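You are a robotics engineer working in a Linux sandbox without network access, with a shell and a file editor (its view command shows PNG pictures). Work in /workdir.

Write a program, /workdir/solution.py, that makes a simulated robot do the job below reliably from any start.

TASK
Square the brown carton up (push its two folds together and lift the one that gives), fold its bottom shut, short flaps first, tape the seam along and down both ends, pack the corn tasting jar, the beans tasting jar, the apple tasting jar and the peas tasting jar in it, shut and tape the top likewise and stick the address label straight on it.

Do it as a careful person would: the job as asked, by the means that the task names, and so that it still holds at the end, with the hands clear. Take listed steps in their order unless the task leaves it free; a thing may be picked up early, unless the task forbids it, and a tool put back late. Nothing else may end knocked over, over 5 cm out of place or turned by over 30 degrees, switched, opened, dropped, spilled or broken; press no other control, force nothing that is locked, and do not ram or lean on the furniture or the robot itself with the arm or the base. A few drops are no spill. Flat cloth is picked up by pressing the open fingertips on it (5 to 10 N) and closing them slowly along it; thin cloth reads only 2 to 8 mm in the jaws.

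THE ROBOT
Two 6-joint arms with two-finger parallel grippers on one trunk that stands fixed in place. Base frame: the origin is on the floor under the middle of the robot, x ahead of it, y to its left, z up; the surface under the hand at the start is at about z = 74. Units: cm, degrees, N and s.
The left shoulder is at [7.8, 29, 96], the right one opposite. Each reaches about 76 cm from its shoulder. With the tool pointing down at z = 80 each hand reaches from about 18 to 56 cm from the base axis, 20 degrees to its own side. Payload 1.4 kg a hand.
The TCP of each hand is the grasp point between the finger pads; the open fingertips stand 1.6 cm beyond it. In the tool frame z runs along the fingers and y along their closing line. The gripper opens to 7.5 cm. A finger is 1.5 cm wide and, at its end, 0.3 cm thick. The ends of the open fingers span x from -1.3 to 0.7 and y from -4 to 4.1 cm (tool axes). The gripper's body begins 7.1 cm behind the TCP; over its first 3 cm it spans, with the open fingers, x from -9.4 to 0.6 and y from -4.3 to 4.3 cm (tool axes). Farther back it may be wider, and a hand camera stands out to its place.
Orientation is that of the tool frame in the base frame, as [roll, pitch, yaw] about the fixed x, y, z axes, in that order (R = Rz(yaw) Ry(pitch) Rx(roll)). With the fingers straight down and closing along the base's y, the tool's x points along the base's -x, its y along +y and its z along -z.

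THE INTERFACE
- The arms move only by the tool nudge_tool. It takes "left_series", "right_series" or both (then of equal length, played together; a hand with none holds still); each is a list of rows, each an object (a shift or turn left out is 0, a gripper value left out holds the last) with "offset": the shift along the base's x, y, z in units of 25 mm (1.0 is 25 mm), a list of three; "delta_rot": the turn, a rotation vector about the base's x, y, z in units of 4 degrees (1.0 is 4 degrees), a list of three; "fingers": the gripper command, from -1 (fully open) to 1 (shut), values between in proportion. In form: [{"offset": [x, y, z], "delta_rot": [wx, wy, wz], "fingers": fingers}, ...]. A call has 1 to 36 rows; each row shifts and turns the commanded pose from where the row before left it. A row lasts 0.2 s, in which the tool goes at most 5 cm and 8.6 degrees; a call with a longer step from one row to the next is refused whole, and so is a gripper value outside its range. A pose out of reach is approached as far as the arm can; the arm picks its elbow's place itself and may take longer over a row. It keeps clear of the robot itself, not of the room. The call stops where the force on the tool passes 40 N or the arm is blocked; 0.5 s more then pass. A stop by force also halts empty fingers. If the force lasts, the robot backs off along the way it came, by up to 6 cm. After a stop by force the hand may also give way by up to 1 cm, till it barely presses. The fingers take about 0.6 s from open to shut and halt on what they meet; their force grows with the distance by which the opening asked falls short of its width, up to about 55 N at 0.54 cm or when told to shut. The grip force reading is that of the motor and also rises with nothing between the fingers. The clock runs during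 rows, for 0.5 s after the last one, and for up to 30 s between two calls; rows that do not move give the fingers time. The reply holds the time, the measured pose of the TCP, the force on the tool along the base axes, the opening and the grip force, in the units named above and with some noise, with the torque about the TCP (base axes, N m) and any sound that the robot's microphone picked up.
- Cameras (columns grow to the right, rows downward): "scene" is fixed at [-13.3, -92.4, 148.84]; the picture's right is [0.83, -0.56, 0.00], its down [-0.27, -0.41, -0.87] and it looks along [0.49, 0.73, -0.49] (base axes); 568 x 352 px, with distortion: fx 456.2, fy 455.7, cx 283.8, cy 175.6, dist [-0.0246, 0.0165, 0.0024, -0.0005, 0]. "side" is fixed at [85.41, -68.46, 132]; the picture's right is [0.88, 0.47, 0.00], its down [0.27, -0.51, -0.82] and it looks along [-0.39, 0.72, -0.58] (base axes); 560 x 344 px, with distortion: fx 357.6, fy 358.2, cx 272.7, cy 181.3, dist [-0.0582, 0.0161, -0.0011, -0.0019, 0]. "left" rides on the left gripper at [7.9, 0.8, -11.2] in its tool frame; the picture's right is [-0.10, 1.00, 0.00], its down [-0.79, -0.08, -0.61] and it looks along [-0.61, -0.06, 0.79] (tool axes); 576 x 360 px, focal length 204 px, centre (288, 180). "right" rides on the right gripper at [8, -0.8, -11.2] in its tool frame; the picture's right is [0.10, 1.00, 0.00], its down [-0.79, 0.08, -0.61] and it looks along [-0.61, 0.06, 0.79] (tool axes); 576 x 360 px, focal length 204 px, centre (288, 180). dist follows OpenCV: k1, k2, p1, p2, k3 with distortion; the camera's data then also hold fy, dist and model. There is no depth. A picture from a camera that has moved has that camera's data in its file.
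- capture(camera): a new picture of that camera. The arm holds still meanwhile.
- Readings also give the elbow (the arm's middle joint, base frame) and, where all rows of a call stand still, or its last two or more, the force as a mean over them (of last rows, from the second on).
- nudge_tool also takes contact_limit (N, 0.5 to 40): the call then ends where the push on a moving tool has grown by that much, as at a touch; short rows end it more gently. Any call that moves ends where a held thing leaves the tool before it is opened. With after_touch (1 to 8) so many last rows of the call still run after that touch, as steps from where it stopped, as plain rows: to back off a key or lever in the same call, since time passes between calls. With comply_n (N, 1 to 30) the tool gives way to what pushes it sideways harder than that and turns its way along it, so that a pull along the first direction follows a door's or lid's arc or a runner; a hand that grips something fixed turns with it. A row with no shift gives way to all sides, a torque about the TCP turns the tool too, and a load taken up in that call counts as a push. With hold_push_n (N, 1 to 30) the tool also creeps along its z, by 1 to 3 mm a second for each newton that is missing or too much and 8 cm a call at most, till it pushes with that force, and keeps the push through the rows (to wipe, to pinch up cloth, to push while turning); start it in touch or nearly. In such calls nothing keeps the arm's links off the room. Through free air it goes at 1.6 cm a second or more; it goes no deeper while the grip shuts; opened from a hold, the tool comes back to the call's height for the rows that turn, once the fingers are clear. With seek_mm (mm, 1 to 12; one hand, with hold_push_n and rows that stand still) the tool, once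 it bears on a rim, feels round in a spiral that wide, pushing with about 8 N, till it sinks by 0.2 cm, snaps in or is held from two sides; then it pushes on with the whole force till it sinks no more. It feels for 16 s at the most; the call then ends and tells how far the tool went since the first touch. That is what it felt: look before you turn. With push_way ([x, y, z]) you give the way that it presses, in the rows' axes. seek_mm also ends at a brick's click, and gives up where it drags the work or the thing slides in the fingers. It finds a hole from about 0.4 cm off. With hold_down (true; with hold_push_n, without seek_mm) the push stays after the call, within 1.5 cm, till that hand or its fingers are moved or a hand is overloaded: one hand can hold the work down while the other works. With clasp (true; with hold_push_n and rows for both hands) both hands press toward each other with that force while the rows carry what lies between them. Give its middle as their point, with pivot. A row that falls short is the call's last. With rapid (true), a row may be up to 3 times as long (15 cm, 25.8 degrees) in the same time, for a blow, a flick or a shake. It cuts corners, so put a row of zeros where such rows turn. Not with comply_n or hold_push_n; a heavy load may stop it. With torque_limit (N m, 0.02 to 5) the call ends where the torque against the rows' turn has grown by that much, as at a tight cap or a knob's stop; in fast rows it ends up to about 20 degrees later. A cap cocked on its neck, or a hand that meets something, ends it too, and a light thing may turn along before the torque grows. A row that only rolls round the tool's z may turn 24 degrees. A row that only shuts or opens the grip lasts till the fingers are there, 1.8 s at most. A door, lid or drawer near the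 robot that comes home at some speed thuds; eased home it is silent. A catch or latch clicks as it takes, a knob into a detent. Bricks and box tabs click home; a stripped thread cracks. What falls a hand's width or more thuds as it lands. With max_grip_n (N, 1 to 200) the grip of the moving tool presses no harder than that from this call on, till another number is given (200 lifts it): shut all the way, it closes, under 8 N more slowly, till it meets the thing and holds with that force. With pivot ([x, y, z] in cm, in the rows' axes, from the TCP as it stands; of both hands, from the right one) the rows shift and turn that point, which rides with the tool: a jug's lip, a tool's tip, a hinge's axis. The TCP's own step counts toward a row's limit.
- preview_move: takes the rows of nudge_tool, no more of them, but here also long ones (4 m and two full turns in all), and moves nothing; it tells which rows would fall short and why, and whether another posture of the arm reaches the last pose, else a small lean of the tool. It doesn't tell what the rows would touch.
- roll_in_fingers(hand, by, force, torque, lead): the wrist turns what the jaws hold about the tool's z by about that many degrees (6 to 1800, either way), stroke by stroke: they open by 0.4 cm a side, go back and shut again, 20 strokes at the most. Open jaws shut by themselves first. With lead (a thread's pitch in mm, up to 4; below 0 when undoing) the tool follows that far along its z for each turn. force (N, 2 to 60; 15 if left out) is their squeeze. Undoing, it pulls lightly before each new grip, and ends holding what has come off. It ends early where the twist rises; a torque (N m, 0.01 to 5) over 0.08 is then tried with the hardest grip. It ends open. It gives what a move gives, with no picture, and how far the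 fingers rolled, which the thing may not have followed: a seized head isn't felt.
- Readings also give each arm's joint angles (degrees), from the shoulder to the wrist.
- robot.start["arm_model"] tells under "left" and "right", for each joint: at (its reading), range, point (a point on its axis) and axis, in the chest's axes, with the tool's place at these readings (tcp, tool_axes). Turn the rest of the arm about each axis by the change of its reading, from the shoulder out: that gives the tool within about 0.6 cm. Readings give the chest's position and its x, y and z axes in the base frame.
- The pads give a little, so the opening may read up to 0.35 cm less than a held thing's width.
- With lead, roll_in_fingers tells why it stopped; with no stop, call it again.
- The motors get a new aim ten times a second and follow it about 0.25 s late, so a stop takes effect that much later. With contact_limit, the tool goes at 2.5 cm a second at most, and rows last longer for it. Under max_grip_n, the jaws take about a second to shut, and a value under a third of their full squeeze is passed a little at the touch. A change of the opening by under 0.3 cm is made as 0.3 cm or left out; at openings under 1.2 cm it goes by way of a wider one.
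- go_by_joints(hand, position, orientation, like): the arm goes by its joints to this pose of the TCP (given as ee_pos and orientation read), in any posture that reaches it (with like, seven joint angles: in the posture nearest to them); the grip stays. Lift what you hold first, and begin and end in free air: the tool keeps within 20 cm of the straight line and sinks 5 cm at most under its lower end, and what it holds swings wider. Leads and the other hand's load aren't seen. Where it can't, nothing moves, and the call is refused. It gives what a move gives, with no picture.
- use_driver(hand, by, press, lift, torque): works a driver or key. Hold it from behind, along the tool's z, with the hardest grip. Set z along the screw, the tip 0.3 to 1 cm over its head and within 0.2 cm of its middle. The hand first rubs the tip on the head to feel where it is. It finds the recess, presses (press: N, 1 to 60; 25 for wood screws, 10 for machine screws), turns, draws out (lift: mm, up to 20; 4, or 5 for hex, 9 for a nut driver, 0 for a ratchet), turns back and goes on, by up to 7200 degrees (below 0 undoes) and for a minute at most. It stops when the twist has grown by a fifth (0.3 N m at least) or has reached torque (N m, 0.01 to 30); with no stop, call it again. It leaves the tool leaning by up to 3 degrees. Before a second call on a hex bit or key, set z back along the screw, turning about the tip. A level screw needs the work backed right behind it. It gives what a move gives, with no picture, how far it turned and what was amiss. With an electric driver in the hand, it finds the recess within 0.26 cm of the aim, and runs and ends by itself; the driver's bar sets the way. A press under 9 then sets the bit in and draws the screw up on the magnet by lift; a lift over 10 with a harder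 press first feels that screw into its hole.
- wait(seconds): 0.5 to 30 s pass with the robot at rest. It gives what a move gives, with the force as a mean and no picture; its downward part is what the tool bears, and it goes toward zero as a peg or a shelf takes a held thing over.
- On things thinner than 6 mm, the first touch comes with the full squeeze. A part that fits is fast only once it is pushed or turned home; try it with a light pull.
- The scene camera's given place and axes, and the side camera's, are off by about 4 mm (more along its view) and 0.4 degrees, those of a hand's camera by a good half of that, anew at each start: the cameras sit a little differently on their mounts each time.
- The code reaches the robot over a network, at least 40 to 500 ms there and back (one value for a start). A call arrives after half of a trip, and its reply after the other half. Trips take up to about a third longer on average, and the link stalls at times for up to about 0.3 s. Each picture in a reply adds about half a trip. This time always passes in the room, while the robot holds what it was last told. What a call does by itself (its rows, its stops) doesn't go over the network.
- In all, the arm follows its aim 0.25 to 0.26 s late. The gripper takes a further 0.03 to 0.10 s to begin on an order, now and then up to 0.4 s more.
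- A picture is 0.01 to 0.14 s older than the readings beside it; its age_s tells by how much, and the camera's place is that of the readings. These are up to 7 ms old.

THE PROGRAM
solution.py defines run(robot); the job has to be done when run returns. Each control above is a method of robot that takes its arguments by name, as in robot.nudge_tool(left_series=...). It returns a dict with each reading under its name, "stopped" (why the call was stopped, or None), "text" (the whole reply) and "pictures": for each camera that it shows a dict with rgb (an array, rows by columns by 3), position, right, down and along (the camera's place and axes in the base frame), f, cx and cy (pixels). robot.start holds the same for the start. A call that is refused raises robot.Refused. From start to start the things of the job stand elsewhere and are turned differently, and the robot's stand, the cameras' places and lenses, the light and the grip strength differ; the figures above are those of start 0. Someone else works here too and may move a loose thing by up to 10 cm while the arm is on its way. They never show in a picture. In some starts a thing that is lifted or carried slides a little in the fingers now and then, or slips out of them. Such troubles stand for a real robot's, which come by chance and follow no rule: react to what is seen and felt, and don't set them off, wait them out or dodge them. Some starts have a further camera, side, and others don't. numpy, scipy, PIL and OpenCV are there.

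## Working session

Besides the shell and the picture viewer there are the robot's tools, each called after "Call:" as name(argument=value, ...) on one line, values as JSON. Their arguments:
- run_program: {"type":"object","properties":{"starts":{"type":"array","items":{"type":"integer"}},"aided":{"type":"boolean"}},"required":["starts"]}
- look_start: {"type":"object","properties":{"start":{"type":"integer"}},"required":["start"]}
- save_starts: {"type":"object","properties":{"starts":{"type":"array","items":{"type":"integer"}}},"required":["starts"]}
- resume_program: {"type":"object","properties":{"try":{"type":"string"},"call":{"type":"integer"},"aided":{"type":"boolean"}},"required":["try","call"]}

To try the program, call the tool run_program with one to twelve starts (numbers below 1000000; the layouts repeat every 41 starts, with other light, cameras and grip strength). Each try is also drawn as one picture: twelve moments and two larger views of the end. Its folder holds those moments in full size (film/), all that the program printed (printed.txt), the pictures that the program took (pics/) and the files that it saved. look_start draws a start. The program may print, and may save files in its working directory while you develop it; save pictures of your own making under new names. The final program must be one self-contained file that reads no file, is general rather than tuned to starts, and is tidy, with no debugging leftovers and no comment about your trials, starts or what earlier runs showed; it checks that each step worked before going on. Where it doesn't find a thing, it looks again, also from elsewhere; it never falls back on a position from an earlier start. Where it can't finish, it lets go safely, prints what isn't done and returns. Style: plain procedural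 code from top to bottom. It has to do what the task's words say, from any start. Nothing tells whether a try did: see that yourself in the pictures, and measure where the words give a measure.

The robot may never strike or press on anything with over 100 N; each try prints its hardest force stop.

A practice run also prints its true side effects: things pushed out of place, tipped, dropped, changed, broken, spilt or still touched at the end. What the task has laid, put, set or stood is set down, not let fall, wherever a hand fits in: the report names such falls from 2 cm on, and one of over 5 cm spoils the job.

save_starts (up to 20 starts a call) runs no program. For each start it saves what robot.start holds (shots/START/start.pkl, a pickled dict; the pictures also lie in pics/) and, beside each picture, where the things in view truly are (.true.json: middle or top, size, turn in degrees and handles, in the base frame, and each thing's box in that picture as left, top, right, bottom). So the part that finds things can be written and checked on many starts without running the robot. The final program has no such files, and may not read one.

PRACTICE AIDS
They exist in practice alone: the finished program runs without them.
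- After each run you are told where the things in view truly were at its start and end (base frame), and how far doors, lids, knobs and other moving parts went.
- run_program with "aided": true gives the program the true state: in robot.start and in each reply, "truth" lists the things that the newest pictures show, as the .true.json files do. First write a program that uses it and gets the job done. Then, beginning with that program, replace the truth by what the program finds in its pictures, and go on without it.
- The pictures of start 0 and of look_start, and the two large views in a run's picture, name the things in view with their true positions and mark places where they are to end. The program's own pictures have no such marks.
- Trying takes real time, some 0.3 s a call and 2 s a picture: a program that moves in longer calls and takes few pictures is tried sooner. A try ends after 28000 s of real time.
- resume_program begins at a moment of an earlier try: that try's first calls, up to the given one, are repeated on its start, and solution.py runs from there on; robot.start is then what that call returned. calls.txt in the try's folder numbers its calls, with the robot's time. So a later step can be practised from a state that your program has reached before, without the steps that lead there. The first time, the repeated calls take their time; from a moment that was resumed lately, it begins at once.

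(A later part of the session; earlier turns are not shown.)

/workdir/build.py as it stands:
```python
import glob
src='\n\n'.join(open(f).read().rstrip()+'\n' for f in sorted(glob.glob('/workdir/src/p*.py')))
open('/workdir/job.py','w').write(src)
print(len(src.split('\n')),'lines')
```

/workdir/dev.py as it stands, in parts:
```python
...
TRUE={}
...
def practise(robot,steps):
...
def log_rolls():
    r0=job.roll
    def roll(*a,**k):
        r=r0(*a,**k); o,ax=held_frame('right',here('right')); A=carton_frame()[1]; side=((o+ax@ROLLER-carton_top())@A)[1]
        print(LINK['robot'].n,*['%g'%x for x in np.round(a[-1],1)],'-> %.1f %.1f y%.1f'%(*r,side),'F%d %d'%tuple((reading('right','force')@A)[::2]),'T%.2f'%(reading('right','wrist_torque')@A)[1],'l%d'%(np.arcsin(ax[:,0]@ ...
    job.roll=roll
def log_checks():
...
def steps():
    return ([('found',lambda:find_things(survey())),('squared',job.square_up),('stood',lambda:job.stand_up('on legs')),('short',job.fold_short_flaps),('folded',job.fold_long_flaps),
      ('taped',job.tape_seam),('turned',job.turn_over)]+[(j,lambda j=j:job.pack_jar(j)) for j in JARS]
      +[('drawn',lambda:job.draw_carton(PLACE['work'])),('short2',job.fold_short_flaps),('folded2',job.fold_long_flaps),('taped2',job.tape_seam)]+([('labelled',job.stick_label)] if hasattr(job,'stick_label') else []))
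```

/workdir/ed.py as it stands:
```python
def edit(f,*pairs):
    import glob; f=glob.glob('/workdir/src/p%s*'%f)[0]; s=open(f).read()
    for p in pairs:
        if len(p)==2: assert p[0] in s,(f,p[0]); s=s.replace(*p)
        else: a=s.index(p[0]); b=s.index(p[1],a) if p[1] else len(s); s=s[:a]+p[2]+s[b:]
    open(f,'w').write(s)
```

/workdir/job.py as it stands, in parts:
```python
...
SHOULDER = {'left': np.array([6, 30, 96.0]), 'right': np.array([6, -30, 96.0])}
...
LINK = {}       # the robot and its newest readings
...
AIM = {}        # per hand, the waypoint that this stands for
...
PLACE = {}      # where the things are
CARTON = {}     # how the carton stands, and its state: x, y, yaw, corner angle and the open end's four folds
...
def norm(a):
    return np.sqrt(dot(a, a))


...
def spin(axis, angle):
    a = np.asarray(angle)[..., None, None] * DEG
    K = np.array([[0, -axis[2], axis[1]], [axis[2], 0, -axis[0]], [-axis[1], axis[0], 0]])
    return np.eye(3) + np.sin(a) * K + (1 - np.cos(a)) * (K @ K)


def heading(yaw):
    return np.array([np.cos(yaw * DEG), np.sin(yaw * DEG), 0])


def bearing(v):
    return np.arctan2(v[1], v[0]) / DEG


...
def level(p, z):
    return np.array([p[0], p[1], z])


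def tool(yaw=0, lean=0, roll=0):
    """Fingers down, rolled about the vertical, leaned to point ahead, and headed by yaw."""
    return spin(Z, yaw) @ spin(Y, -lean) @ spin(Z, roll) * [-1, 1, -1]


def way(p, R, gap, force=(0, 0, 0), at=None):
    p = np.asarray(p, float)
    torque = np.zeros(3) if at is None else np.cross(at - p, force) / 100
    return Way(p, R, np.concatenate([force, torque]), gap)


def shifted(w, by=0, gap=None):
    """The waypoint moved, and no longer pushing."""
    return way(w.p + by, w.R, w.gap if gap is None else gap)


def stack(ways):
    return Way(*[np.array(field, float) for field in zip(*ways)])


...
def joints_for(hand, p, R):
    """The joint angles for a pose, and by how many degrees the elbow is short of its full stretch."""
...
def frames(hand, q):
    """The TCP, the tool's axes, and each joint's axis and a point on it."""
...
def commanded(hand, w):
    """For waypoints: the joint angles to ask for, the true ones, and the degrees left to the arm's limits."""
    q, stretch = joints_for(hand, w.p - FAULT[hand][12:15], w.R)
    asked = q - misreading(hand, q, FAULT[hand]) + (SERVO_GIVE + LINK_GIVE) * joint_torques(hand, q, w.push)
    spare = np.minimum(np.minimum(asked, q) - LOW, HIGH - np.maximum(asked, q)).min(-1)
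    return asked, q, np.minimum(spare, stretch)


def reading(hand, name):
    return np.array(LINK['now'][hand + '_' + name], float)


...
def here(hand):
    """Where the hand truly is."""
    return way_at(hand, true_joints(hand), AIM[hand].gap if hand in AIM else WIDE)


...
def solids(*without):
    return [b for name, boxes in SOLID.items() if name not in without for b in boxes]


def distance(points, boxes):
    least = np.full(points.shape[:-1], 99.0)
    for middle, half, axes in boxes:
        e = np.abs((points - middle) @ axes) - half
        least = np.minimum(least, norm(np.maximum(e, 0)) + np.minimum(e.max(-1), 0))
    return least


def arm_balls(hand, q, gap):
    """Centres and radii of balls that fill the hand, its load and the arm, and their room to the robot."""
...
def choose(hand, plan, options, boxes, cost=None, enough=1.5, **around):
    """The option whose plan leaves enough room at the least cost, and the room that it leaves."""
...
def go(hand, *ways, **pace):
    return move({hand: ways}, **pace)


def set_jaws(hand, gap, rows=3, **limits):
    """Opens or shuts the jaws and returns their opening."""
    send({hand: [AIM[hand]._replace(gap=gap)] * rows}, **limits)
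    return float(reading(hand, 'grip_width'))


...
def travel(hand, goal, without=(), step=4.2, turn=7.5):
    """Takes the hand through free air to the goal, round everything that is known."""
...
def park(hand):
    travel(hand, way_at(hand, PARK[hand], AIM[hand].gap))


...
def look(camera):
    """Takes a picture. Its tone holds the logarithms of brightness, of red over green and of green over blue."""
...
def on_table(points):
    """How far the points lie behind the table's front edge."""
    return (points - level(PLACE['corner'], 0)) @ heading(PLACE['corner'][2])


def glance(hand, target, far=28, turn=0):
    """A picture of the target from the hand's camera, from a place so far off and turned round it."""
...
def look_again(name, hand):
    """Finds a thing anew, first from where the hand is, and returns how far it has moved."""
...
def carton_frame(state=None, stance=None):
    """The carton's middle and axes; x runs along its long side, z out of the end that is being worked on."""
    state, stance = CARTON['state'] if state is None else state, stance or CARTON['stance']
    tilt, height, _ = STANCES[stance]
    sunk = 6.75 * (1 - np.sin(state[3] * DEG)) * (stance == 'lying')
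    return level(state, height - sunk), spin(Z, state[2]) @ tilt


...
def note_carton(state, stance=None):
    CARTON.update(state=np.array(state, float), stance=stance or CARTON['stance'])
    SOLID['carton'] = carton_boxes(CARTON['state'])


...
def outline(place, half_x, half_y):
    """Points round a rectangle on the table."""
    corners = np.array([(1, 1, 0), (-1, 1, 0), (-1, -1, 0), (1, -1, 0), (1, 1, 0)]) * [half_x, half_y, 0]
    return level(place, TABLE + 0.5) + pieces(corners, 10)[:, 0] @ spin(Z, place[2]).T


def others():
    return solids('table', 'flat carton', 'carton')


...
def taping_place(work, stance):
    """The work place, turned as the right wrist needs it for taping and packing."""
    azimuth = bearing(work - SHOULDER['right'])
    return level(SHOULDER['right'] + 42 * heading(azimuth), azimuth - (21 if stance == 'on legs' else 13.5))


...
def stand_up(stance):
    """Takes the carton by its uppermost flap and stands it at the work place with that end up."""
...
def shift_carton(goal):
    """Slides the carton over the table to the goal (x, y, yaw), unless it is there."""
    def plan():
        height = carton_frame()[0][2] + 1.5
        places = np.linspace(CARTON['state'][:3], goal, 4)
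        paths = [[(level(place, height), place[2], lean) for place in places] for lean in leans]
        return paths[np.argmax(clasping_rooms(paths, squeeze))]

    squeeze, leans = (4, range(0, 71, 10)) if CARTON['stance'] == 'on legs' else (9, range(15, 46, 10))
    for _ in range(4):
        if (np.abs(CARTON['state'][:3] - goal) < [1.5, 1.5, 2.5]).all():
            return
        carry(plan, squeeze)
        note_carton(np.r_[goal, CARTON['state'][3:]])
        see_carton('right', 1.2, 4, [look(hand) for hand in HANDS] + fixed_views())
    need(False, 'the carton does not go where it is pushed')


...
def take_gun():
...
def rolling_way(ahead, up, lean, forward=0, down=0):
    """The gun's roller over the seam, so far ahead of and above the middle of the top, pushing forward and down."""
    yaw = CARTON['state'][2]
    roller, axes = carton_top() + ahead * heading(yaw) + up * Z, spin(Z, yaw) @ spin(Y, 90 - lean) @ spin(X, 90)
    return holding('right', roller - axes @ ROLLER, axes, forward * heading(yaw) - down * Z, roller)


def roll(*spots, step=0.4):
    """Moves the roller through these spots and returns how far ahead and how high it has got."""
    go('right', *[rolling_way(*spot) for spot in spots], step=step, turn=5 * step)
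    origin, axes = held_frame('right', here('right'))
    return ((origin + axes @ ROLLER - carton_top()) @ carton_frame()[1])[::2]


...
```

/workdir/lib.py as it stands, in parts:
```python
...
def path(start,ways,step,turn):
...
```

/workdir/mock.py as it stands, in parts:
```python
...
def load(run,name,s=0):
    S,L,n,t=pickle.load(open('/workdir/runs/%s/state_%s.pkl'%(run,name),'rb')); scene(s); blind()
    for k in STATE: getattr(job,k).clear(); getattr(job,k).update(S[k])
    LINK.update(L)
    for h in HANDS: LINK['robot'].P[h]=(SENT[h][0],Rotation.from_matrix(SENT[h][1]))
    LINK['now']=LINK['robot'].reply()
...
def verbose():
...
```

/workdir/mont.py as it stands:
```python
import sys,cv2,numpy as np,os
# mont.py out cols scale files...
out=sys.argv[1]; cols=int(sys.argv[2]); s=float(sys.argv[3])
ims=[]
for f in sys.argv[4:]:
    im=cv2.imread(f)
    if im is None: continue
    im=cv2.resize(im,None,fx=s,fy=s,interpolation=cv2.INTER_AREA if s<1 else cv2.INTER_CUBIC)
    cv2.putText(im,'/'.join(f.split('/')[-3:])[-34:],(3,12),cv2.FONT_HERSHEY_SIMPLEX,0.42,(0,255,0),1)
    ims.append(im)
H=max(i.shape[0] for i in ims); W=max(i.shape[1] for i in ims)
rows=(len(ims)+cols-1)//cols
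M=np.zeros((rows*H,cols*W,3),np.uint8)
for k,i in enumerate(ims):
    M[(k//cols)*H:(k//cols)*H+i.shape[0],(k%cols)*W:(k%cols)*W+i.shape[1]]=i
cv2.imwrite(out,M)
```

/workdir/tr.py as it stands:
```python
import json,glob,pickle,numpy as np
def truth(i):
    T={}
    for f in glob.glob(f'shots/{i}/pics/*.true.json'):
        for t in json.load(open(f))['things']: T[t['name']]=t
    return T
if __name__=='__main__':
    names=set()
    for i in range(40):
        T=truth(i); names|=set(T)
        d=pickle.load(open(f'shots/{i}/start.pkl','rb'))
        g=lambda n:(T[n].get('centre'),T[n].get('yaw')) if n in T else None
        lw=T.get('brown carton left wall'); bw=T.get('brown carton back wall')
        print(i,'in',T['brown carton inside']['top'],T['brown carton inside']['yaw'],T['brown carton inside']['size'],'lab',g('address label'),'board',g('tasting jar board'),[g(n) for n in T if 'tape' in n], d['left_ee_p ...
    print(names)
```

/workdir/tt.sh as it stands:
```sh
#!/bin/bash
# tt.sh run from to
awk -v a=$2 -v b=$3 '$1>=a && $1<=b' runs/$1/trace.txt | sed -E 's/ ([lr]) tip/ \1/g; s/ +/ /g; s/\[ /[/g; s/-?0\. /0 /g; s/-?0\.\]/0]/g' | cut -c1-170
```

View /workdir/runs/110_start9/film.png

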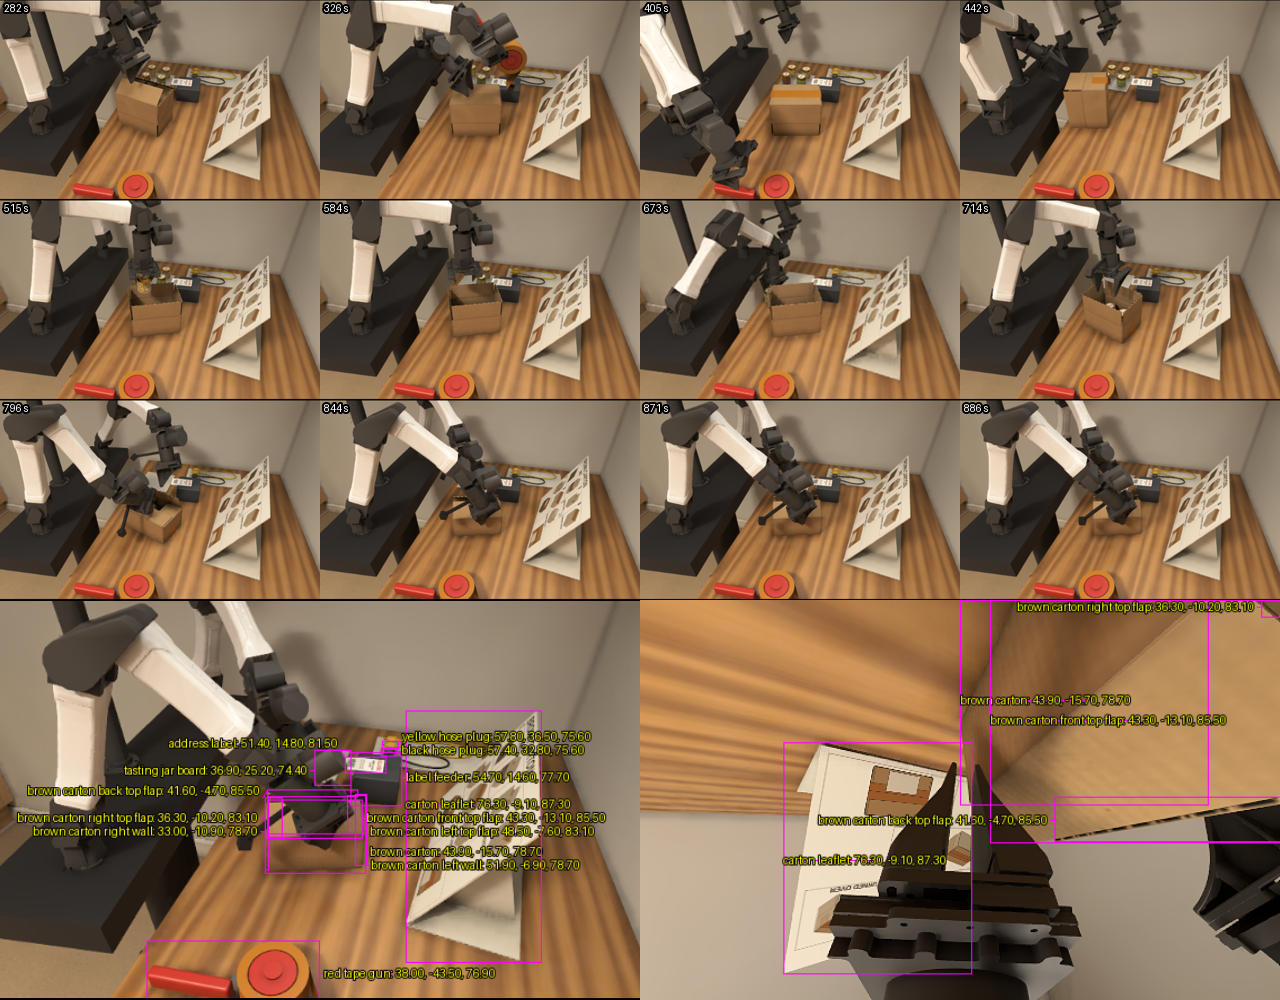

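```bash
cd /workdir && ./tt.sh 110_start9 278 284; sed -n 278,281p runs/110_start9/calls.txt | cut -c1-200; python3 - <<'EOF'
from ed import edit
edit(7,("""        height = carton_frame()[0][2] + 1.5
        places = np.linspace(CARTON['state'][:3], goal, 4)
""","""        now, height = CARTON['state'][:3], carton_frame()[0][2] + 1.5
        places = np.linspace(now, goal + np.clip(2 * (goal - now), -lag, lag) * Z, 4)
"""),("""    squeeze, leans = (4, range(0, 71, 10)) if CARTON['stance'] == 'on legs' else (9, range(15, 46, 10))""",
"""    squeeze, lag, leans = (4, 0, range(0, 71, 10)) if CARTON['stance'] == 'on legs' else (9, 4, range(15, 46, 10))"""),
('''(x, y, yaw), unless it is there."""''','''(x, y, yaw), unless it is there; when full, it lags in the turn."""'''))
open('src/pa_label.py','w').write('''# ---------------------------------------------------------------- labelling

def label_way(middle, yaw, tilt, skew, roll, gap=0):
    """The left hand pinching the near end of a label that lies there, and tilting that end up."""
    R = spin(Z, yaw) @ spin(Y, tilt) @ spin(Z, skew) @ tool(0, 90, roll)
    return way(middle - 3.4 * heading(yaw) + 0.25 * Z - R @ [-0.3, 0, 1.6], R, gap)
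''')
EOF
python3 build.py; cat > solution.py <<'EOF'
import sys; sys.path.insert(0,'/workdir')
from dev import *
def tl(tag):
    for c in ('right','scene'): look(c)
    t=TRUE['address label']; print(tag,LINK['robot'].n,{k:v for k,v in t.items() if k not in('name','box')},'tip',here('left').p+here('left').R@[-0.3,0,1.6],reading('left','grip_width'))
def exp():
    park('left'); park('right'); p=PLACE['label']; m=level(p,81.5); ex=heading(p[2])
    glance('right',m,22,-20); look_again('label','right'); p=PLACE['label']; m=level(p,81.5); ex=heading(p[2]); print(p)
    def plan(*g):
        at=label_way(m,p[2],*g,3.5); return [shifted(at,-5*ex),at]
    g,r=choose('left',plan,product([25],[0,-15,15],[90,-90]),solids('label'),other=[AIM['right']],cost=lambda t,s,r:abs(s)/30); print(g,r)
    a,b=plan(*g); travel('left',a); go('left',b,step=1); tl('in'); set_jaws('left',0,5,max_grip_n=200); tl('shut')
    for d in (1,3,6,12):
        go('left',shifted(b,-d*ex+min(d/2,4)*Z,0),step=0.4); tl('pull %d'%d)
    go('left',shifted(b,-12*ex+10*Z,0),step=1); tl('up')
def run(robot):
    log_checks(); log_rolls()
    practise(robot,steps()+[('exp',exp)])
EOF
```

```text
278 travel r[21.5 -7.7 96.8] d[-0.1 0.2 -0.1] F[1 2 1] T[0 0 0] w7.5
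279 stand_up r[27.6 -7. 93.3] d[-0.1 0.2 0 ] F[0 0 -1] T[0 0 -0.1] w7.5
280 set_jaws r[27.8 -7. 93.5] d[0 0 0] F[0 1 0] T[0 -0.1 0 ] w2.0
281 stand_up r[29.1 -6.9 95.3] d[-0.1 0 -0.1] F[0 0 -1] T[0 0 0] w2.3
282 set_jaws r[29.7 -6.7 96.6] d[0.5 0.2 1.1] F[0 0 2] T[0 -0.4 0.1] w0.3
283 stand_up r[45.5 -6.4 89.4] d[0.2 -0.1 0.1] F[-2 -2 0] T[-0.1 0 0 ] w0.3
284 travel r[33.1 -11.5 86.8] d[0 0.2 0.1] F[1 1 -2] T[0.1 0 0 ] w0.3
278 443.0 s nudge_tool
279 444.6 s nudge_tool
280 445.8 s nudge_tool
281 447.1 s nudge_tool
1851 lines
```

Call:
resume_program(try="110_start9", call=496, aided=true)

```text
start 9: the program ran to its end; ended at 922 s after 56 calls; force stops 0; side effects: gift back top is still touched; gift gun is still touched; picture: runs/111_start9/film.png
truly, at the start (base frame, cm): corn tasting jar middle [33.4, 30.4, 77.9], turned -100.0 degrees; brown carton inside top [35.9, -7.3, 81.1], turned -117.0 degrees; beans tasting jar middle [31.9, 21.5, 77.9], turned -100.0 degrees; apple tasting jar middle [41.9, 28.9, 77.9], turned -100.0 degrees; peas tasting jar middle [40.4, 20.1, 77.9], turned -100.0 degrees; address label middle [51.4, 14.8, 81.5], turned -93.0 degrees; brown carton left bottom flap middle [33.9, -3.1, 74.8], turned to 0.0 degrees (shut 90.0, open 0.0); brown carton front bottom flap middle [32.3, -5.4, 74.2], turned to 0.0 degrees (shut 90.0, open 0.0); brown carton left wall middle [40.7, -6.6, 74.8], turned to 2.0 degrees (shut 90.0, open 0.0); brown carton back bottom flap middle [26.1, -17.4, 75.0], turned to 0.0 degrees (shut 90.0, open 0.0); brown carton right bottom flap middle [25.2, -20.1, 74.4], turned to -0.0 degrees (shut 90.0, open 0.0); brown carton back wall middle [33.3, -21.1, 75.0], turned to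 178.0 degrees (shut 90.0, open 0.0); tasting jar board middle [36.9, 25.2, 74.4], turned -100.0 degrees; brown carton left top flap middle [47.4, -10.1, 74.8], turned to 0.0 degrees (shut 90.0, open 0.0); brown carton front top flap middle [46.5, -12.7, 74.2], turned to 0.0 degrees (shut 90.0, open 0.0); brown carton right wall middle [32.0, -23.6, 74.4], turned to 2.0 degrees (shut 90.0, open 0.0)
truly, at the end (base frame, cm): brown carton middle [44.2, -15.8, 78.7], turned -164.0 degrees; address label middle [51.4, 14.8, 81.5], turned -93.0 degrees; brown carton back top flap middle [41.4, -5.8, 83.3], turned to 90.4 degrees (shut 90.0, open 0.0); brown carton left top flap middle [48.3, -7.4, 82.9], turned to 90.0 degrees (shut 90.0, open 0.0); brown carton back wall middle [40.5, -2.4, 78.7], turned to 90.1 degrees (shut 90.0, open 0.0); brown carton front top flap middle [43.3, -12.5, 83.3], turned to 90.3 degrees (shut 90.0, open 0.0); red tape gun middle [24.0, -14.4, 94.3], turned 15.0 degrees; brown carton right top flap middle [36.3, -10.8, 82.9], turned to 90.0 degrees (shut 90.0, open 0.0); brown carton left wall middle [51.6, -6.5, 78.7], turned to 89.9 degrees (shut 90.0, open 0.0); brown carton right wall middle [33.0, -11.7, 78.7], turned to 89.9 degrees (shut 90.0, open 0.0); label feeder middle [54.7, 14.6, 77.7], turned -93.0 degrees; tasting jar board middle [36.9, 25.2, 74.4], turned -100.0 degrees; carton leaflet middle [76.3, -9.1, 87.3], turned -104.0 degrees; black hose plug middle [57.1, 29.0, 75.6], turned -42.0 degrees; black hose plug middle [57.4, 32.8, 75.6], turned 30.0 degrees; black hose middle [67.6, 29.8, 75.3]
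truly, parts that move: brown carton left bottom flap turns from 90 (shut) to 0 (open) degrees: 0 at the start, 0 to 90 on the way, 89.7 at the end; brown carton front bottom flap turns from 90 (shut) to 0 (open) degrees: 0 at the start, 0 to 90.4 on the way, 90 at the end; brown carton left wall turns from 90 (shut) to 0 (open) degrees: 2 at the start, 2 to 89.9 on the way, 89.9 at the end; brown carton back bottom flap turns from 90 (shut) to 0 (open) degrees: 0 at the start, 0 to 90.4 on the way, 90 at the end; brown carton right bottom flap turns from 90 (shut) to 0 (open) degrees: -0 at the start, -0 to 90 on the way, 89.7 at the end; brown carton back wall turns from 90 (shut) to 0 (open) degrees: 178 at the start, 90.1 to 178 on the way, 90.1 at the end; brown carton left top flap turns from 90 (shut) to 0 (open) degrees: 0 at the start, 0 to 96.3 on the way, 90 at the end; brown carton front top flap turns from 90 (shut) to 0 (open) degrees: 0 at the start, -3.5 to 90.4 on the way, 90.3 at the end
see 0.48 n502 t830 est 41.4 -10.2 y-27 s89 85 49 88 50 | true d-0.1 0.1 0.0 r0 0 0 s89 87 51 87 51
see 0.46 n510 t842 est 42.2 -9.1 y15 s91 85 51 86 50 | true d0.2 0.0 0.0 r0 0 0 s89 87 51 87 51
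inhand gun 0.53 [ 0.  -0.   0.1] [-0. -0.  0.]
see 0.50 n523 t856 est 42.2 -9.0 y15 s90 83 52 85 52 | true d0.1 -0.1 0.0 r0 0 0 s89 87 51 87 51
inhand gun 0.53 [0.  0.1 0. ] [ 0. -0. -0.]
see 0.41 n531 t870 est 42.2 -9.4 y15 s90 90 89 90 90 | true d0.1 0.3 0.0 r0 0 0 s89 90 90 90 90
532 13 -5.7 19 -> 13.0 -5.4 y-0.2 F-4 -4 T0.19 l19 a0 0  
533 11 -5.7 17 -4.9 -> 11.9 -5.4 y-0.3 F5 -3 T-0.73 l18 a0 1  
534 11 -1.3 24 -6.5 -1 -> 11.5 -1.3 y-0.5 F8 -4 T-0.84 l24 a0 1 rip 
535 11 -0.9 25 -5.2 -1 -> 11.4 -0.9 y-0.5 F3 -3 T-0.58 l25 a0 1  
536 11 -0.6 25 -5.2 -1 -> 11.4 -0.6 y-0.5 F3 -4 T-0.64 l25 a0 1  
537 11 -0.2 25 -5.2 -1 -> 11.1 -0.0 y-0.0 F2 -3 T-0.60 l25 a0 0  
538 9.2 1.1 26 -2 6 -> 8.2 1.1 y0.5 F0 2 T-0.18 l24 a0 0 ripripriprip 
539 5 1.2 24 -1.5 14 -> 5.2 1.2 y0.2 F2 7 T-0.69 l24 a0 0 rip 
543 -6 1.2 51 -1.5 9 -> -6.3 1.3 y0.4 F0 3 T-0.79 l50 a0 0 rip 
547 -8.1 1.2 51 -1.5 9 -> -8.2 1.3 y0.2 F0 2 T-0.86 l50 a0 0 rip 
548 -9.6 1.3 51 -1.5 6 -> -12.6 -1.3 y-0.3 F0 -2 T0.30 l42 a0 1  
549 -10.6 -1.7 52 6.4 -> -11.0 -2.0 y-0.3 F-4 -3 T0.95 l50 a0 1 rip 
  NOTE 550 right: row 1 (row 1: the arm would meet the robot's body; short by 0.3 cm and 1.0 degrees)
FAILED taped2 n550 RuntimeError('a move was cut short') [('run_tape', 1706), ('tape_near_end', 1679), ('tape_wall', 1652), ('roll', 105), ('roll', 1628), ('go', 349), ('move', 344), ('need', 289)]
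end n552 t921 est 42.2 -9.4 y15 s90 90 89 90 90 | true d0.1 0.3 0.0 r0 0 0 s89 90 90 90 90
```

```bash
cd /workdir && ./tt.sh 111_start9 543 550; cat > tmp/a.py <<'EOF'
import sys; sys.path.insert(0,'/workdir')
from mock import *
load('110_start9','folded2',9); L=verbose(); LINK['robot'].stop=2.1
note_carton([42.2,-9.4,15,90,90,90,90,90]); take_gun()
for sp in [(-6,1.2,51,-1.5,9),(-9.6,1.3,51,-1.5,6),(-10.6,-1.7,52),(-10.6,-1.7,52,6.4),(-10.6,-2.2,52,8.5,1),(-10.6,-4,51,8.5,1),(-10.6,-6,50,8.5,1),(-10.6,-5.9,44,7.6,1),(-10.6,-5.9,38,7.6,1)]:
    w=stack([rolling_way(*sp)]); a,q,s=commanded('right',w)
    for n,qq in (('true',q),('asked',a)):
        c,r,own=arm_balls('right',qq,w.gap); d=distance(c,BODY)[0]-r; d[len(HAND_BALLS):len(HAND_BALLS)+8]=99; p,R=frames('right',qq)[:2]
        print(sp if n=='true' else '',n,'own %.1f body %.1f'%(own[0],d.min()),d.argmin(),c[0,d.argmin()].round(1),'tcp',p[0].round(1),end=' ')
    print(a[0].round())
EOF
python3 tmp/a.py; ls runs/111_start9/pics | tail -3; grep -h "would meet" runs/*/printed.txt | sed -E 's/.*would meet/ /' | cut -c1-60| sort | uniq -c | sort -rn | head -8
```

```text
543 roll r[23.1 -12.3 99.6] d[-0.2 0.3 0.3] F[1 -1 4] T[0.1 -0.8 -0.1] w2.2
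544 travel l[44.5 -5.3 90.4] d[0 0.3 0.2] F[-3 3 -1] T[0 0 0] w3.0
545 run_tape l[44.6 -5.5 85.3] d[0.1 0.2 0.5] F[1 -2 1] T[0 0 0] w3.0
546 run_tape l[43.3 -4.8 82.9] d[-1.1 0.8 -0.7] F[0 3 30] T[0 -0.2 0 ] w3.0
547 roll r[21.2 -12.9 99.5] d[-0.1 0.2 0.2] F[1 0 2] T[0.2 -0.8 -0.1] w2.2
548 roll r[19.1 -13.5 98.5] d[-0.7 0.1 -0.8] F[-1 1 -3] T[0 0.3 0 ] w2.2
549 roll r[18.5 -13.8 96.1] d[-0.2 0.1 -0.1] F[-5 0 -3] T[-0.2 0.9 -0.1] w2.2
550 roll r[18.7 -13.8 96.3] d[0 0 0] F[-5 0 -3] T[-0.2 0.9 -0.1] w2.2
(-6, 1.2, 51, -1.5, 9) true own 7.2 body 9.6 49 [  6.7 -29.8 101. ] tcp [ 22.3 -13.9  99.7]  asked own 7.4 body 9.6 49 [  6.8 -29.8 101. ] tcp [ 21.9 -14.   99.2] [ -3. -22. 152.  35.  21.  56.]
(-9.6, 1.3, 51, -1.5, 6) true own 4.6 body 8.9 26 [ 22.5 -25.6  96. ] tcp [ 18.8 -14.8  99.8]  asked own 4.6 body 8.6 26 [ 22.2 -25.6  95.9] tcp [ 18.6 -14.8  99.9] [ -8. -28. 153.  51.  18.  41.]
(-10.6, -1.7, 52) true own 2.4 body 5.7 26 [ 21.4 -25.9  92.8] tcp [ 17.6 -15.2  96.6]  asked own 1.8 body 6.7 23 [ 19.4 -24.7  95.3] tcp [ 18.  -15.2  97.8] [-10. -24. 159.  43.  13.  30.]
(-10.6, -1.7, 52, 6.4) true own 2.4 body 5.7 26 [ 21.4 -25.9  92.8] tcp [ 17.6 -15.2  96.6]  asked own 1.1 body 7.6 20 [ 17.7 -24.   96.7] tcp [ 18.9 -15.4  98. ] [-10. -24. 159.  38.  12.  26.]
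(-10.6, -2.2, 52, 8.5, 1) true own 2.2 body 5.4 23 [ 18.6 -24.9  94.1] tcp [ 17.6 -15.2  96.1]  asked own 1.0 body 7.1 20 [ 18.  -24.1  96.1] tcp [ 19.2 -15.4  97.3] [-10. -23. 159.  35.  12.  26.]
(-10.6, -4, 51, 8.5, 1) true own 1.9 body 4.1 23 [ 18.8 -24.8  92.6] tcp [ 17.8 -15.1  94.5]  asked own 1.0 body 5.7 20 [ 18.3 -24.1  94.6] tcp [ 19.5 -15.4  95.8] [-10. -19. 161.  28.  12.  28.]
(-10.6, -6, 50, 8.5, 1) true own 1.9 body 2.8 23 [ 19.1 -24.8  90.9] tcp [ 18.1 -15.   92.8]  asked own 1.3 body 4.2 20 [ 18.7 -24.   92.9] tcp [ 19.8 -15.3  94. ] [ -9. -13. 163.  19.  13.  29.]
(-10.6, -5.9, 44, 7.6, 1) true own 4.0 body 5.0 23 [ 20.5 -24.4  92.6] tcp [ 19.7 -14.6  94.2]  asked own 2.9 body 6.6 20 [ 20.1 -23.5  94.8] tcp [ 21.3 -14.8  95.5] [ -6. -14. 158.  22.  16.  38.]
(-10.6, -5.9, 38, 7.6, 1) true own 6.5 body 7.1 23 [ 22.1 -23.9  94. ] tcp [ 21.5 -14.1  95.3]  asked own 5.2 body 8.9 20 [ 21.9 -23.   96.5] tcp [ 23.1 -14.2  96.7] [ -3. -12. 152.  25.  18.  44.]
606_scene.png
607_side.json
607_side.png
      3   the other arm; short by 0.4 cm and 0.0 degrees)']
      2   the robot's body; short by 0.5 cm and 1.0 degrees)
      2   the robot's body; short by 0.5 cm and 0.0 degrees)"]
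      2   the other arm; short by 1.3 cm and 0.0 degrees)']
      2   the other arm; short by 0.5 cm and 0.0 degrees)']
      2   the other arm; short by 0.3 cm and 0.0 degrees)']
      1   the robot's body; short by 2.7 cm and 0.0 degrees)
      1   the robot's body; short by 1.4 cm and 4.0 degrees)"]
```

```bash
cd /workdir && python3 mont.py tmp/m.png 2 1.2 $(ls runs/111_start9/pics/*.png | tail -2)
```

```text
(no output)
```

View /workdir/tmp/m.png

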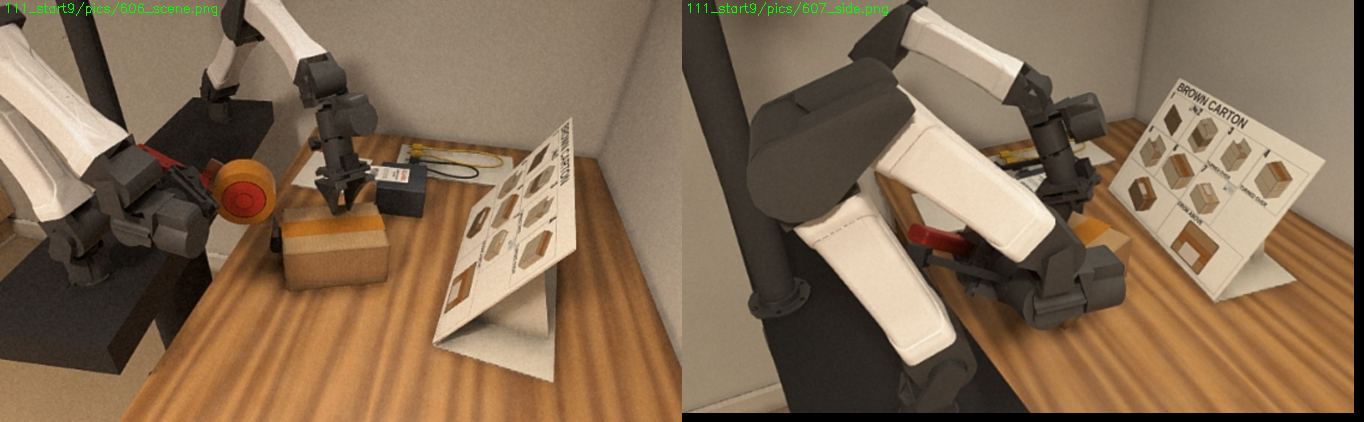

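```bash
cd /workdir && cat > tmp/a.py <<'EOF'
import sys; sys.path.insert(0,'/workdir')
from mock import *
load('110_start9','folded2',9); L=verbose(); LINK['robot'].stop=2.1
print(FAULT['right'][:6]); FAULT['right'][:]=0
note_carton([42.2,-9.4,15,90,90,90,90,90]); take_gun()
far=[(END+2.5,3.5,33),(END+2.5,-1,28),(END+2,-5.7,19),(END,-5.7,17),(END,-5.7,17,-6.5,-1),(END,-1.3,24,-6.5,-1),(END-1,1.4,26,-3),(7.5,1.2,25,-1.5,11),(5,1.2,24,-1.5,14),(-4,1.2,36,-1.5,14)]
near=[(-6,1.2,51,-1.5,9),(-10,1.3,51,-1.5,6),(-11,-1.7,52),(-11,-2.2,52,8.5,1),(-11,-4,51,8.5,1),(-11,-6,50,8.5,1),(-11,-5.9,35,7.6,1),(-13.5,-5.8,35),(-13.5,2,28)]
def ev(sps):
    w=stack([rolling_way(*sp) for sp in sps]); a,q,s=commanded('right',w); own=np.minimum(arm_balls('right',a,w.gap)[2],arm_balls('right',q,w.gap)[2]); k=s.argmin()
    j=np.argmin(np.minimum(np.minimum(a,q)-LOW,HIGH-np.maximum(a,q))[k]); st=joints_for('right',w.p,w.R)[1][k]
    return '%3.0f@%d%s %4.1f'%(s.min(),k,'S' if st<=s[k]+.01 else 'j%d'%(j+1),own.min())
for st in ('upright','on legs'):
  for az in (30,):
    for r in (42,43,44,45,46):
        o=[]
        for dy in ((-17,-13.5,-10,-7) if st=='upright' else (-25,-21,-17,-13)):
            note_carton(np.r_[level(SHOULDER['right']+r*heading(az),az+dy),[90]*5],st); o.append('%5.1f: %s | %s'%(dy,ev(far)[:-5],ev(near)))
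        print(st[:3],r,' || '.join(o))
EOF
python3 tmp/a.py
```

```text
[ 0.35 -0.06  0.16  1.03  1.47  2.6 ]
upr 42 -17.0:  23@5j5 |   4@5j3  2.2 || -13.5:  17@4j4 |  11@3j5  1.3 || -10.0:   7@4j4 |   9@8j4  0.2 ||  -7.0:  -3@4j4 |   1@8j4 -0.3
upr 43 -17.0:  23@5j5 |   4@5j3  2.9 || -13.5:  15@4j4 |  12@3j5  2.2 || -10.0:   4@4j4 |  11@3j5  1.0 ||  -7.0:  -7@4j4 |   4@8j4  0.6
upr 44 -17.0:  23@5j5 |   5@5j3  3.5 || -13.5:  12@2S |  13@3j5  3.1 || -10.0:  -0@2S |  11@3j5  1.9 ||  -7.0: -14@4j4 |   6@8j4  1.4
upr 45 -17.0:  17@2S |   5@5j3  4.0 || -13.5:   5@2S |  14@2j5  4.1 || -10.0:  -7@2S |  11@3j5  2.8 ||  -7.0: -17@2S |   8@8j4  2.3
upr 46 -17.0:  11@2S |   6@5j3  4.4 || -13.5:  -2@2S |  14@5j3  4.9 || -10.0: -14@2S |  11@3j5  3.7 ||  -7.0: -24@2S |  10@8j4  3.2
on  42 -25.0:  16@9j6 |   4@5j3  2.0 || -21.0:  22@4j4 |   9@5j3  3.2 || -17.0:  11@4j4 |  15@2j5  4.8 || -13.0:  -1@4j4 |   2@8j4  2.9
on  43 -25.0:  15@9j6 |   5@5j3  2.8 || -21.0:  21@4j4 |   9@5j3  4.0 || -17.0:  10@4j4 |  16@5j3  5.5 || -13.0:  -4@4j4 |   5@8j4  4.0
on  44 -25.0:  14@9j6 |   5@5j3  3.8 || -21.0:  20@2S |   9@5j3  4.9 || -17.0:   6@2S |  16@5j3  6.3 || -13.0: -12@4j4 |   8@8j4  5.0
on  45 -25.0:  13@9j6 |   6@5j3  4.8 || -21.0:  14@2S |  10@5j3  5.8 || -17.0:  -0@2S |  16@5j3  7.1 || -13.0: -14@2S |  11@8j4  5.8
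on  46 -25.0:  12@9j6 |   7@5j3  5.8 || -21.0:   7@2S |  10@5j3  6.8 || -17.0:  -6@2S |  16@5j3  7.9 || -13.0: -20@2S |  13@8j4  6.7
```

```bash
cd /workdir && python3 - <<'EOF'
from ed import edit
edit(5,("def taping_place(work, stance):","def stand_up(stance):",'''def polar(place):
    """How far and which way the place lies from the right shoulder, and how it is turned against that way."""
    out = level(place - SHOULDER['right'], 0)
    return np.array([norm(out), bearing(out), place[2] - bearing(out)])


def clear_place(radius, first, turn, beyond=0):
    """The first place for the carton on an arc round the right shoulder that is clear, also so far beyond it."""
    for azimuth in np.arange(first, 0, -0.5):
        place = level(SHOULDER['right'] + radius * heading(azimuth), azimuth + turn)
        ground = np.r_[outline(place, 9.9, 8.1), outline(place + beyond * heading(place[2]), 9.9, 3.5)]
        if distance(ground, others()).min() > 1.5:
            break
    return place


def work_place():
    """Where the flaps are folded, as (x, y, yaw): within the right hand's reach, and as near the left as can be."""
    for azimuth in range(30, 0, -1):
        place = level(SHOULDER['right'] + 41 * heading(azimuth), -30)
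        if distance(outline(place, 9.9, 7.1), others()).min() > 3:
            break
    return place + max(0, 1 - on_table(outline(place, 9.9, 7.1)).min()) * X


def standing_place(stance):
    return PLACE['work'] if stance == 'on legs' else clear_place(42, polar(PLACE['work'])[1], -13.5)


'''))
edit(7,("""    for _ in range(4):
        if (np.abs(CARTON['state'][:3] - goal) < [1.5, 1.5, 2.5]).all():""","""    for slack in (1, 1, 1.2, 1.5, 2):
        if (np.abs(polar(CARTON['state'][:3]) - polar(goal)) < slack * np.array([1, 2, 2])).all():"""))
edit(8,("def tape_seam():",'''def taping_place():
    """The right wrist only gets round both ends of the carton if that stands just so."""
    radius, turn, beyond = (43.5, -20.5, 0) if CARTON['stance'] == 'on legs' else (44.3, -14.5, 7)
    return clear_place(radius, polar(PLACE['work'])[1], turn, beyond)


def tape_seam():'''),("taping_place(PLACE['work'], CARTON['stance'])","taping_place()"),
("roll((wall + 1, over, 51, -1.5, 6))","roll((wall + 1.6, over, 51, -1.5, 6))"),("(over - 3, 52), (over - 7.3, 50)","(over - 3, 51), (over - 7.3, 49)"),("(wall + 2.5, 1.2, 51","(wall + 3, 1.2, 51"))
EOF
python3 build.py; cat tmp/t8.py; cat tmp/t6.py
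```

```text
1866 lines
import sys; sys.path.insert(0,'/workdir')
from mock import *
blind(); L=verbose()
for s in map(int,sys.argv[1:]):
    scene(s); del SOLID['flat carton']; PLACE['work']=work_place(); note_carton(np.r_[taping_place(bearing(PLACE['work'] - SHOULDER['right']),'on legs'),90,90,90,90,90],'on legs'); LINK['robot'].stop=1.9
    t=time.time(); g=tipping_plan(); t=time.time()-t; L.clear(); job.tipping_plan=lambda:g
    e=attempt(turn_over); print(s,'%.0fs'%t,g[0].round(),g[1],*dict.fromkeys(L),e)
import sys; sys.path.insert(0,'/workdir')
from mock import *
blind(); L=verbose()
for s in map(int,sys.argv[1:]):
  for st in ('on legs','upright'):
    scene(s); del SOLID['flat carton']; PLACE['work']=work_place(); note_carton(np.r_[work_place(),90,87,52,87,52],st); L.clear(); LINK['robot'].stop=1.9
    if st=='upright':
        for j in JARS: del SOLID[j]
    e=attempt(tape_seam); print(s,st,PLACE['work'][:2].round(),*[l for l in dict.fromkeys(L) if 'r sp2' not in l],e)
```

Call:
resume_program(try="110_start9", call=496, aided=true)

```text
start 9: the program ran to its end; ended at 984 s after 100 calls; force stops 0; side effects: gift label is still touched; picture: runs/112_start9/film.png
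truly, at the start (base frame, cm): corn tasting jar middle [33.4, 30.4, 77.9], turned -100.0 degrees; brown carton inside top [35.9, -7.3, 81.1], turned -117.0 degrees; beans tasting jar middle [31.9, 21.5, 77.9], turned -100.0 degrees; apple tasting jar middle [41.9, 28.9, 77.9], turned -100.0 degrees; peas tasting jar middle [40.4, 20.1, 77.9], turned -100.0 degrees; address label middle [51.4, 14.8, 81.5], turned -93.0 degrees; brown carton left bottom flap middle [33.9, -3.1, 74.8], turned to 0.0 degrees (shut 90.0, open 0.0); brown carton front bottom flap middle [32.3, -5.4, 74.2], turned to 0.0 degrees (shut 90.0, open 0.0); brown carton left wall middle [40.7, -6.6, 74.8], turned to 2.0 degrees (shut 90.0, open 0.0); brown carton back bottom flap middle [26.1, -17.4, 75.0], turned to 0.0 degrees (shut 90.0, open 0.0); brown carton right bottom flap middle [25.2, -20.1, 74.4], turned to -0.0 degrees (shut 90.0, open 0.0); brown carton back wall middle [33.3, -21.1, 75.0], turned to 178.0 degrees (shut 90.0, open 0.0); tasting jar board middle [36.9, 25.2, 74.4], turned -100.0 degrees; brown carton left top flap middle [47.4, -10.1, 74.8], turned to 0.0 degrees (shut 90.0, open 0.0); brown carton front top flap middle [46.5, -12.7, 74.2], turned to 0.0 degrees (shut 90.0, open 0.0); brown carton right wall middle [32.0, -23.6, 74.4], turned to 2.0 degrees (shut 90.0, open 0.0)
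truly, at the end (base frame, cm): brown carton middle [45.9, -14.7, 78.7], turned -165.0 degrees; address label middle [39.0, 15.1, 89.8], turned -92.0 degrees; label feeder middle [54.7, 14.6, 77.7], turned -93.0 degrees; brown carton back wall middle [42.4, -1.3, 78.7], turned to 90.1 degrees (shut 90.0, open 0.0); brown carton back top flap middle [43.3, -4.6, 83.3], turned to 90.4 degrees (shut 90.0, open 0.0); brown carton left top flap middle [50.2, -6.4, 82.9], turned to 90.0 degrees (shut 90.0, open 0.0); tasting jar board middle [36.9, 25.2, 74.4], turned -100.0 degrees; brown carton left wall middle [53.5, -5.6, 78.7], turned to 89.9 degrees (shut 90.0, open 0.0); brown carton right top flap middle [38.1, -9.6, 82.9], turned to 90.0 degrees (shut 90.0, open 0.0); brown carton front top flap middle [45.1, -11.4, 83.3], turned to 90.3 degrees (shut 90.0, open 0.0); black hose plug middle [57.1, 29.0, 75.6], turned -42.0 degrees; brown carton right wall middle [34.8, -10.4, 78.7], turned to 89.9 degrees (shut 90.0, open 0.0); black hose plug middle [57.4, 32.8, 75.6], turned 30.0 degrees; yellow hose plug middle [57.8, 36.5, 75.6], turned -19.0 degrees; black hose middle [67.6, 29.8, 75.3]; yellow hose plug middle [58.2, 40.3, 75.6], turned 7.0 degrees
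truly, parts that move: brown carton left bottom flap turns from 90 (shut) to 0 (open) degrees: 0 at the start, 0 to 0 on the way, 0 at the end; brown carton front bottom flap turns from 90 (shut) to 0 (open) degrees: 0 at the start, 0 to 90 on the way, 90 at the end; brown carton left wall turns from 90 (shut) to 0 (open) degrees: 2 at the start, 2 to 89.9 on the way, 89.9 at the end; brown carton back bottom flap turns from 90 (shut) to 0 (open) degrees: 0 at the start, 0 to 0 on the way, 0 at the end; brown carton right bottom flap turns from 90 (shut) to 0 (open) degrees: -0 at the start, -0 to -0 on the way, -0 at the end; brown carton back wall turns from 90 (shut) to 0 (open) degrees: 178 at the start, 90.1 to 178 on the way, 90.1 at the end; brown carton left top flap turns from 90 (shut) to 0 (open) degrees: 0 at the start, 0 to 90 on the way, 90 at the end; brown carton front top flap turns from 90 (shut) to 0 (open) degrees: 0 at the start, 0 to 90.4 on the way, 90.3 at the end
y-0.3 F7 -1 T-0.76 l18 a0 1  
534 11 -1.3 24 -6.5 -1 -> 11.6 -1.2 y-0.4 F7 -3 T-0.87 l25 a0 1 rip 
535 11 -0.9 25 -5.2 -1 -> 11.5 -0.8 y-0.3 F5 -3 T-0.58 l25 a0 1  
536 11 -0.6 25 -5.2 -1 -> 11.4 -0.6 y-0.3 F4 -4 T-0.61 l25 a0 1  
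537 11 -0.2 25 -5.2 -1 -> 11.0 0.2 y0.1 F5 -1 T-0.51 l24 a0 0  
538 9.3 1.2 26 -2 6 -> 8.2 1.1 y0.3 F2 2 T-0.24 l23 a0 0 ripripriprip 
539 5 1.2 24 -1.5 14 -> 5.2 1.1 y0.3 F2 7 T-0.76 l24 a0 0 ripripriprip 
543 -6 1.2 51 -1.5 9 -> -6.6 1.2 y0.5 F1 3 T-0.84 l50 a0 0 rip 
547 -7.5 1.2 51 -1.5 9 -> -7.9 1.2 y0.4 F0 2 T-0.80 l50 a0 0 rip 
548 -8.9 1.2 51 -1.5 6 -> -11.9 -1.3 y-0.2 F0 -4 T0.28 l43 a-1 0  
549 -10.5 -1.8 51 6.4 -> -10.8 -1.9 y-0.3 F-3 -3 T1.12 l50 a0 1 rip 
550 -10.5 -6.1 49 8.5 1 -> -10.8 -6.0 y-0.2 F-6 -2 T1.23 l48 a0 1 ripripripripripripripriprip snap
551 -10.8 -6 44 7.6 1 -> -10.8 -5.8 y-0.4 F-4 -4 T1.17 l44 a0 1  
552 -10.8 -6 41 7.6 1 -> -10.8 -5.8 y-0.5 F-5 -4 T1.12 l41 a0 1  
553 -10.8 -6 38 7.6 1 -> -10.9 -5.7 y-0.3 F-9 -2 T1.24 l38 a0 1  snap
554 -13.3 2 28 -> -13.6 2.2 y-0.3 F0 -5 T0.21 l27 a0 1  
inhand gun 0.50 [-0.  0.  0.] [0. 0. 0.]
see 0.37 n566 t949 est 43.9 -8.0 y14 s89 90 90 90 89 | true d0.3 0.0 0.0 r0 0 0 s89 90 90 90 90
shown [1.44 1.45 1.46 1.39 1.38 1.37]
shown [1.49 1.55 1.49 1.54 1.51 1.52]
== taped2 n567 t953
[51.58 14.52 -1.29]
(25, 0, 90) -1.1173366164837213
in 577 {'centre': [51.4, 14.8, 81.5], 'size': [6.0, 10.0, 0.0], 'yaw': -93.0, 'tilt': 0, 'foot_top_z': [81.4, 81.6], 'call': 577} tip [47.92 14.8  81.86] 3.49
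shut 580 {'centre': [51.5, 14.8, 82.2], 'size': [6.0, 10.0, 0.0], 'yaw': -93.0, 'tilt': 0, 'foot_top_z': [81.5, 82.9], 'call': 580} tip [48.11 14.9  82.02] 0.01
pull 1 583 {'centre': [50.7, 15.1, 82.5], 'size': [6.0, 10.0, 0.0], 'yaw': -92.0, 'tilt': 8, 'foot_top_z': [81.5, 83.4], 'call': 583} tip [47.27 14.95 82.57] 0.01
pull 3 586 {'centre': [48.7, 14.9, 82.9], 'size': [6.0, 10.0, 0.0], 'yaw': -92.0, 'tilt': 16, 'foot_top_z': [81.5, 84.3], 'call': 586} tip [45.36 14.84 83.48] 0.01
pull 6 589 {'centre': [45.4, 15.0, 83.7], 'size': [6.0, 10.0, 0.0], 'yaw': -92.0, 'tilt': 27, 'foot_top_z': [81.5, 85.9], 'call': 589} tip [42.35 14.9  85.13] 0.01
pull 12 592 {'centre': [39.3, 15.0, 84.0], 'size': [6.0, 10.0, 0.0], 'yaw': -92.0, 'tilt': 34, 'foot_top_z': [81.4, 86.7], 'call': 592} tip [36.47 14.84 86.08] 0.01
up 595 {'centre': [39.0, 15.1, 89.8], 'size': [6.0, 10.0, 0.0], 'yaw': -92.0, 'tilt': 35, 'foot_top_z': [87.2, 92.5], 'call': 595} tip [36.19 15.1  92.16] 0.01
== exp n596 t984
```

```bash
cd /workdir && ls runs/112_start9/pics/*.png | tail -20 | xargs -n1 basename | tr '\n' ' '; P=$(ls runs/112_start9/pics/*right.png | tail -10); echo; python3 mont.py tmp/m.png 3 0.9 $(echo "$P" | sed -n '1p;4p;5p;7p;8p;10p')
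```

```text
614_right.png 619_scene.png 620_side.png 622_right.png 628_right.png 629_right.png 632_right.png 633_scene.png 635_right.png 636_scene.png 638_right.png 639_scene.png 641_right.png 642_scene.png 644_right.png 645_scene.png 647_right.png 648_scene.png 650_right.png 651_scene.png 
```

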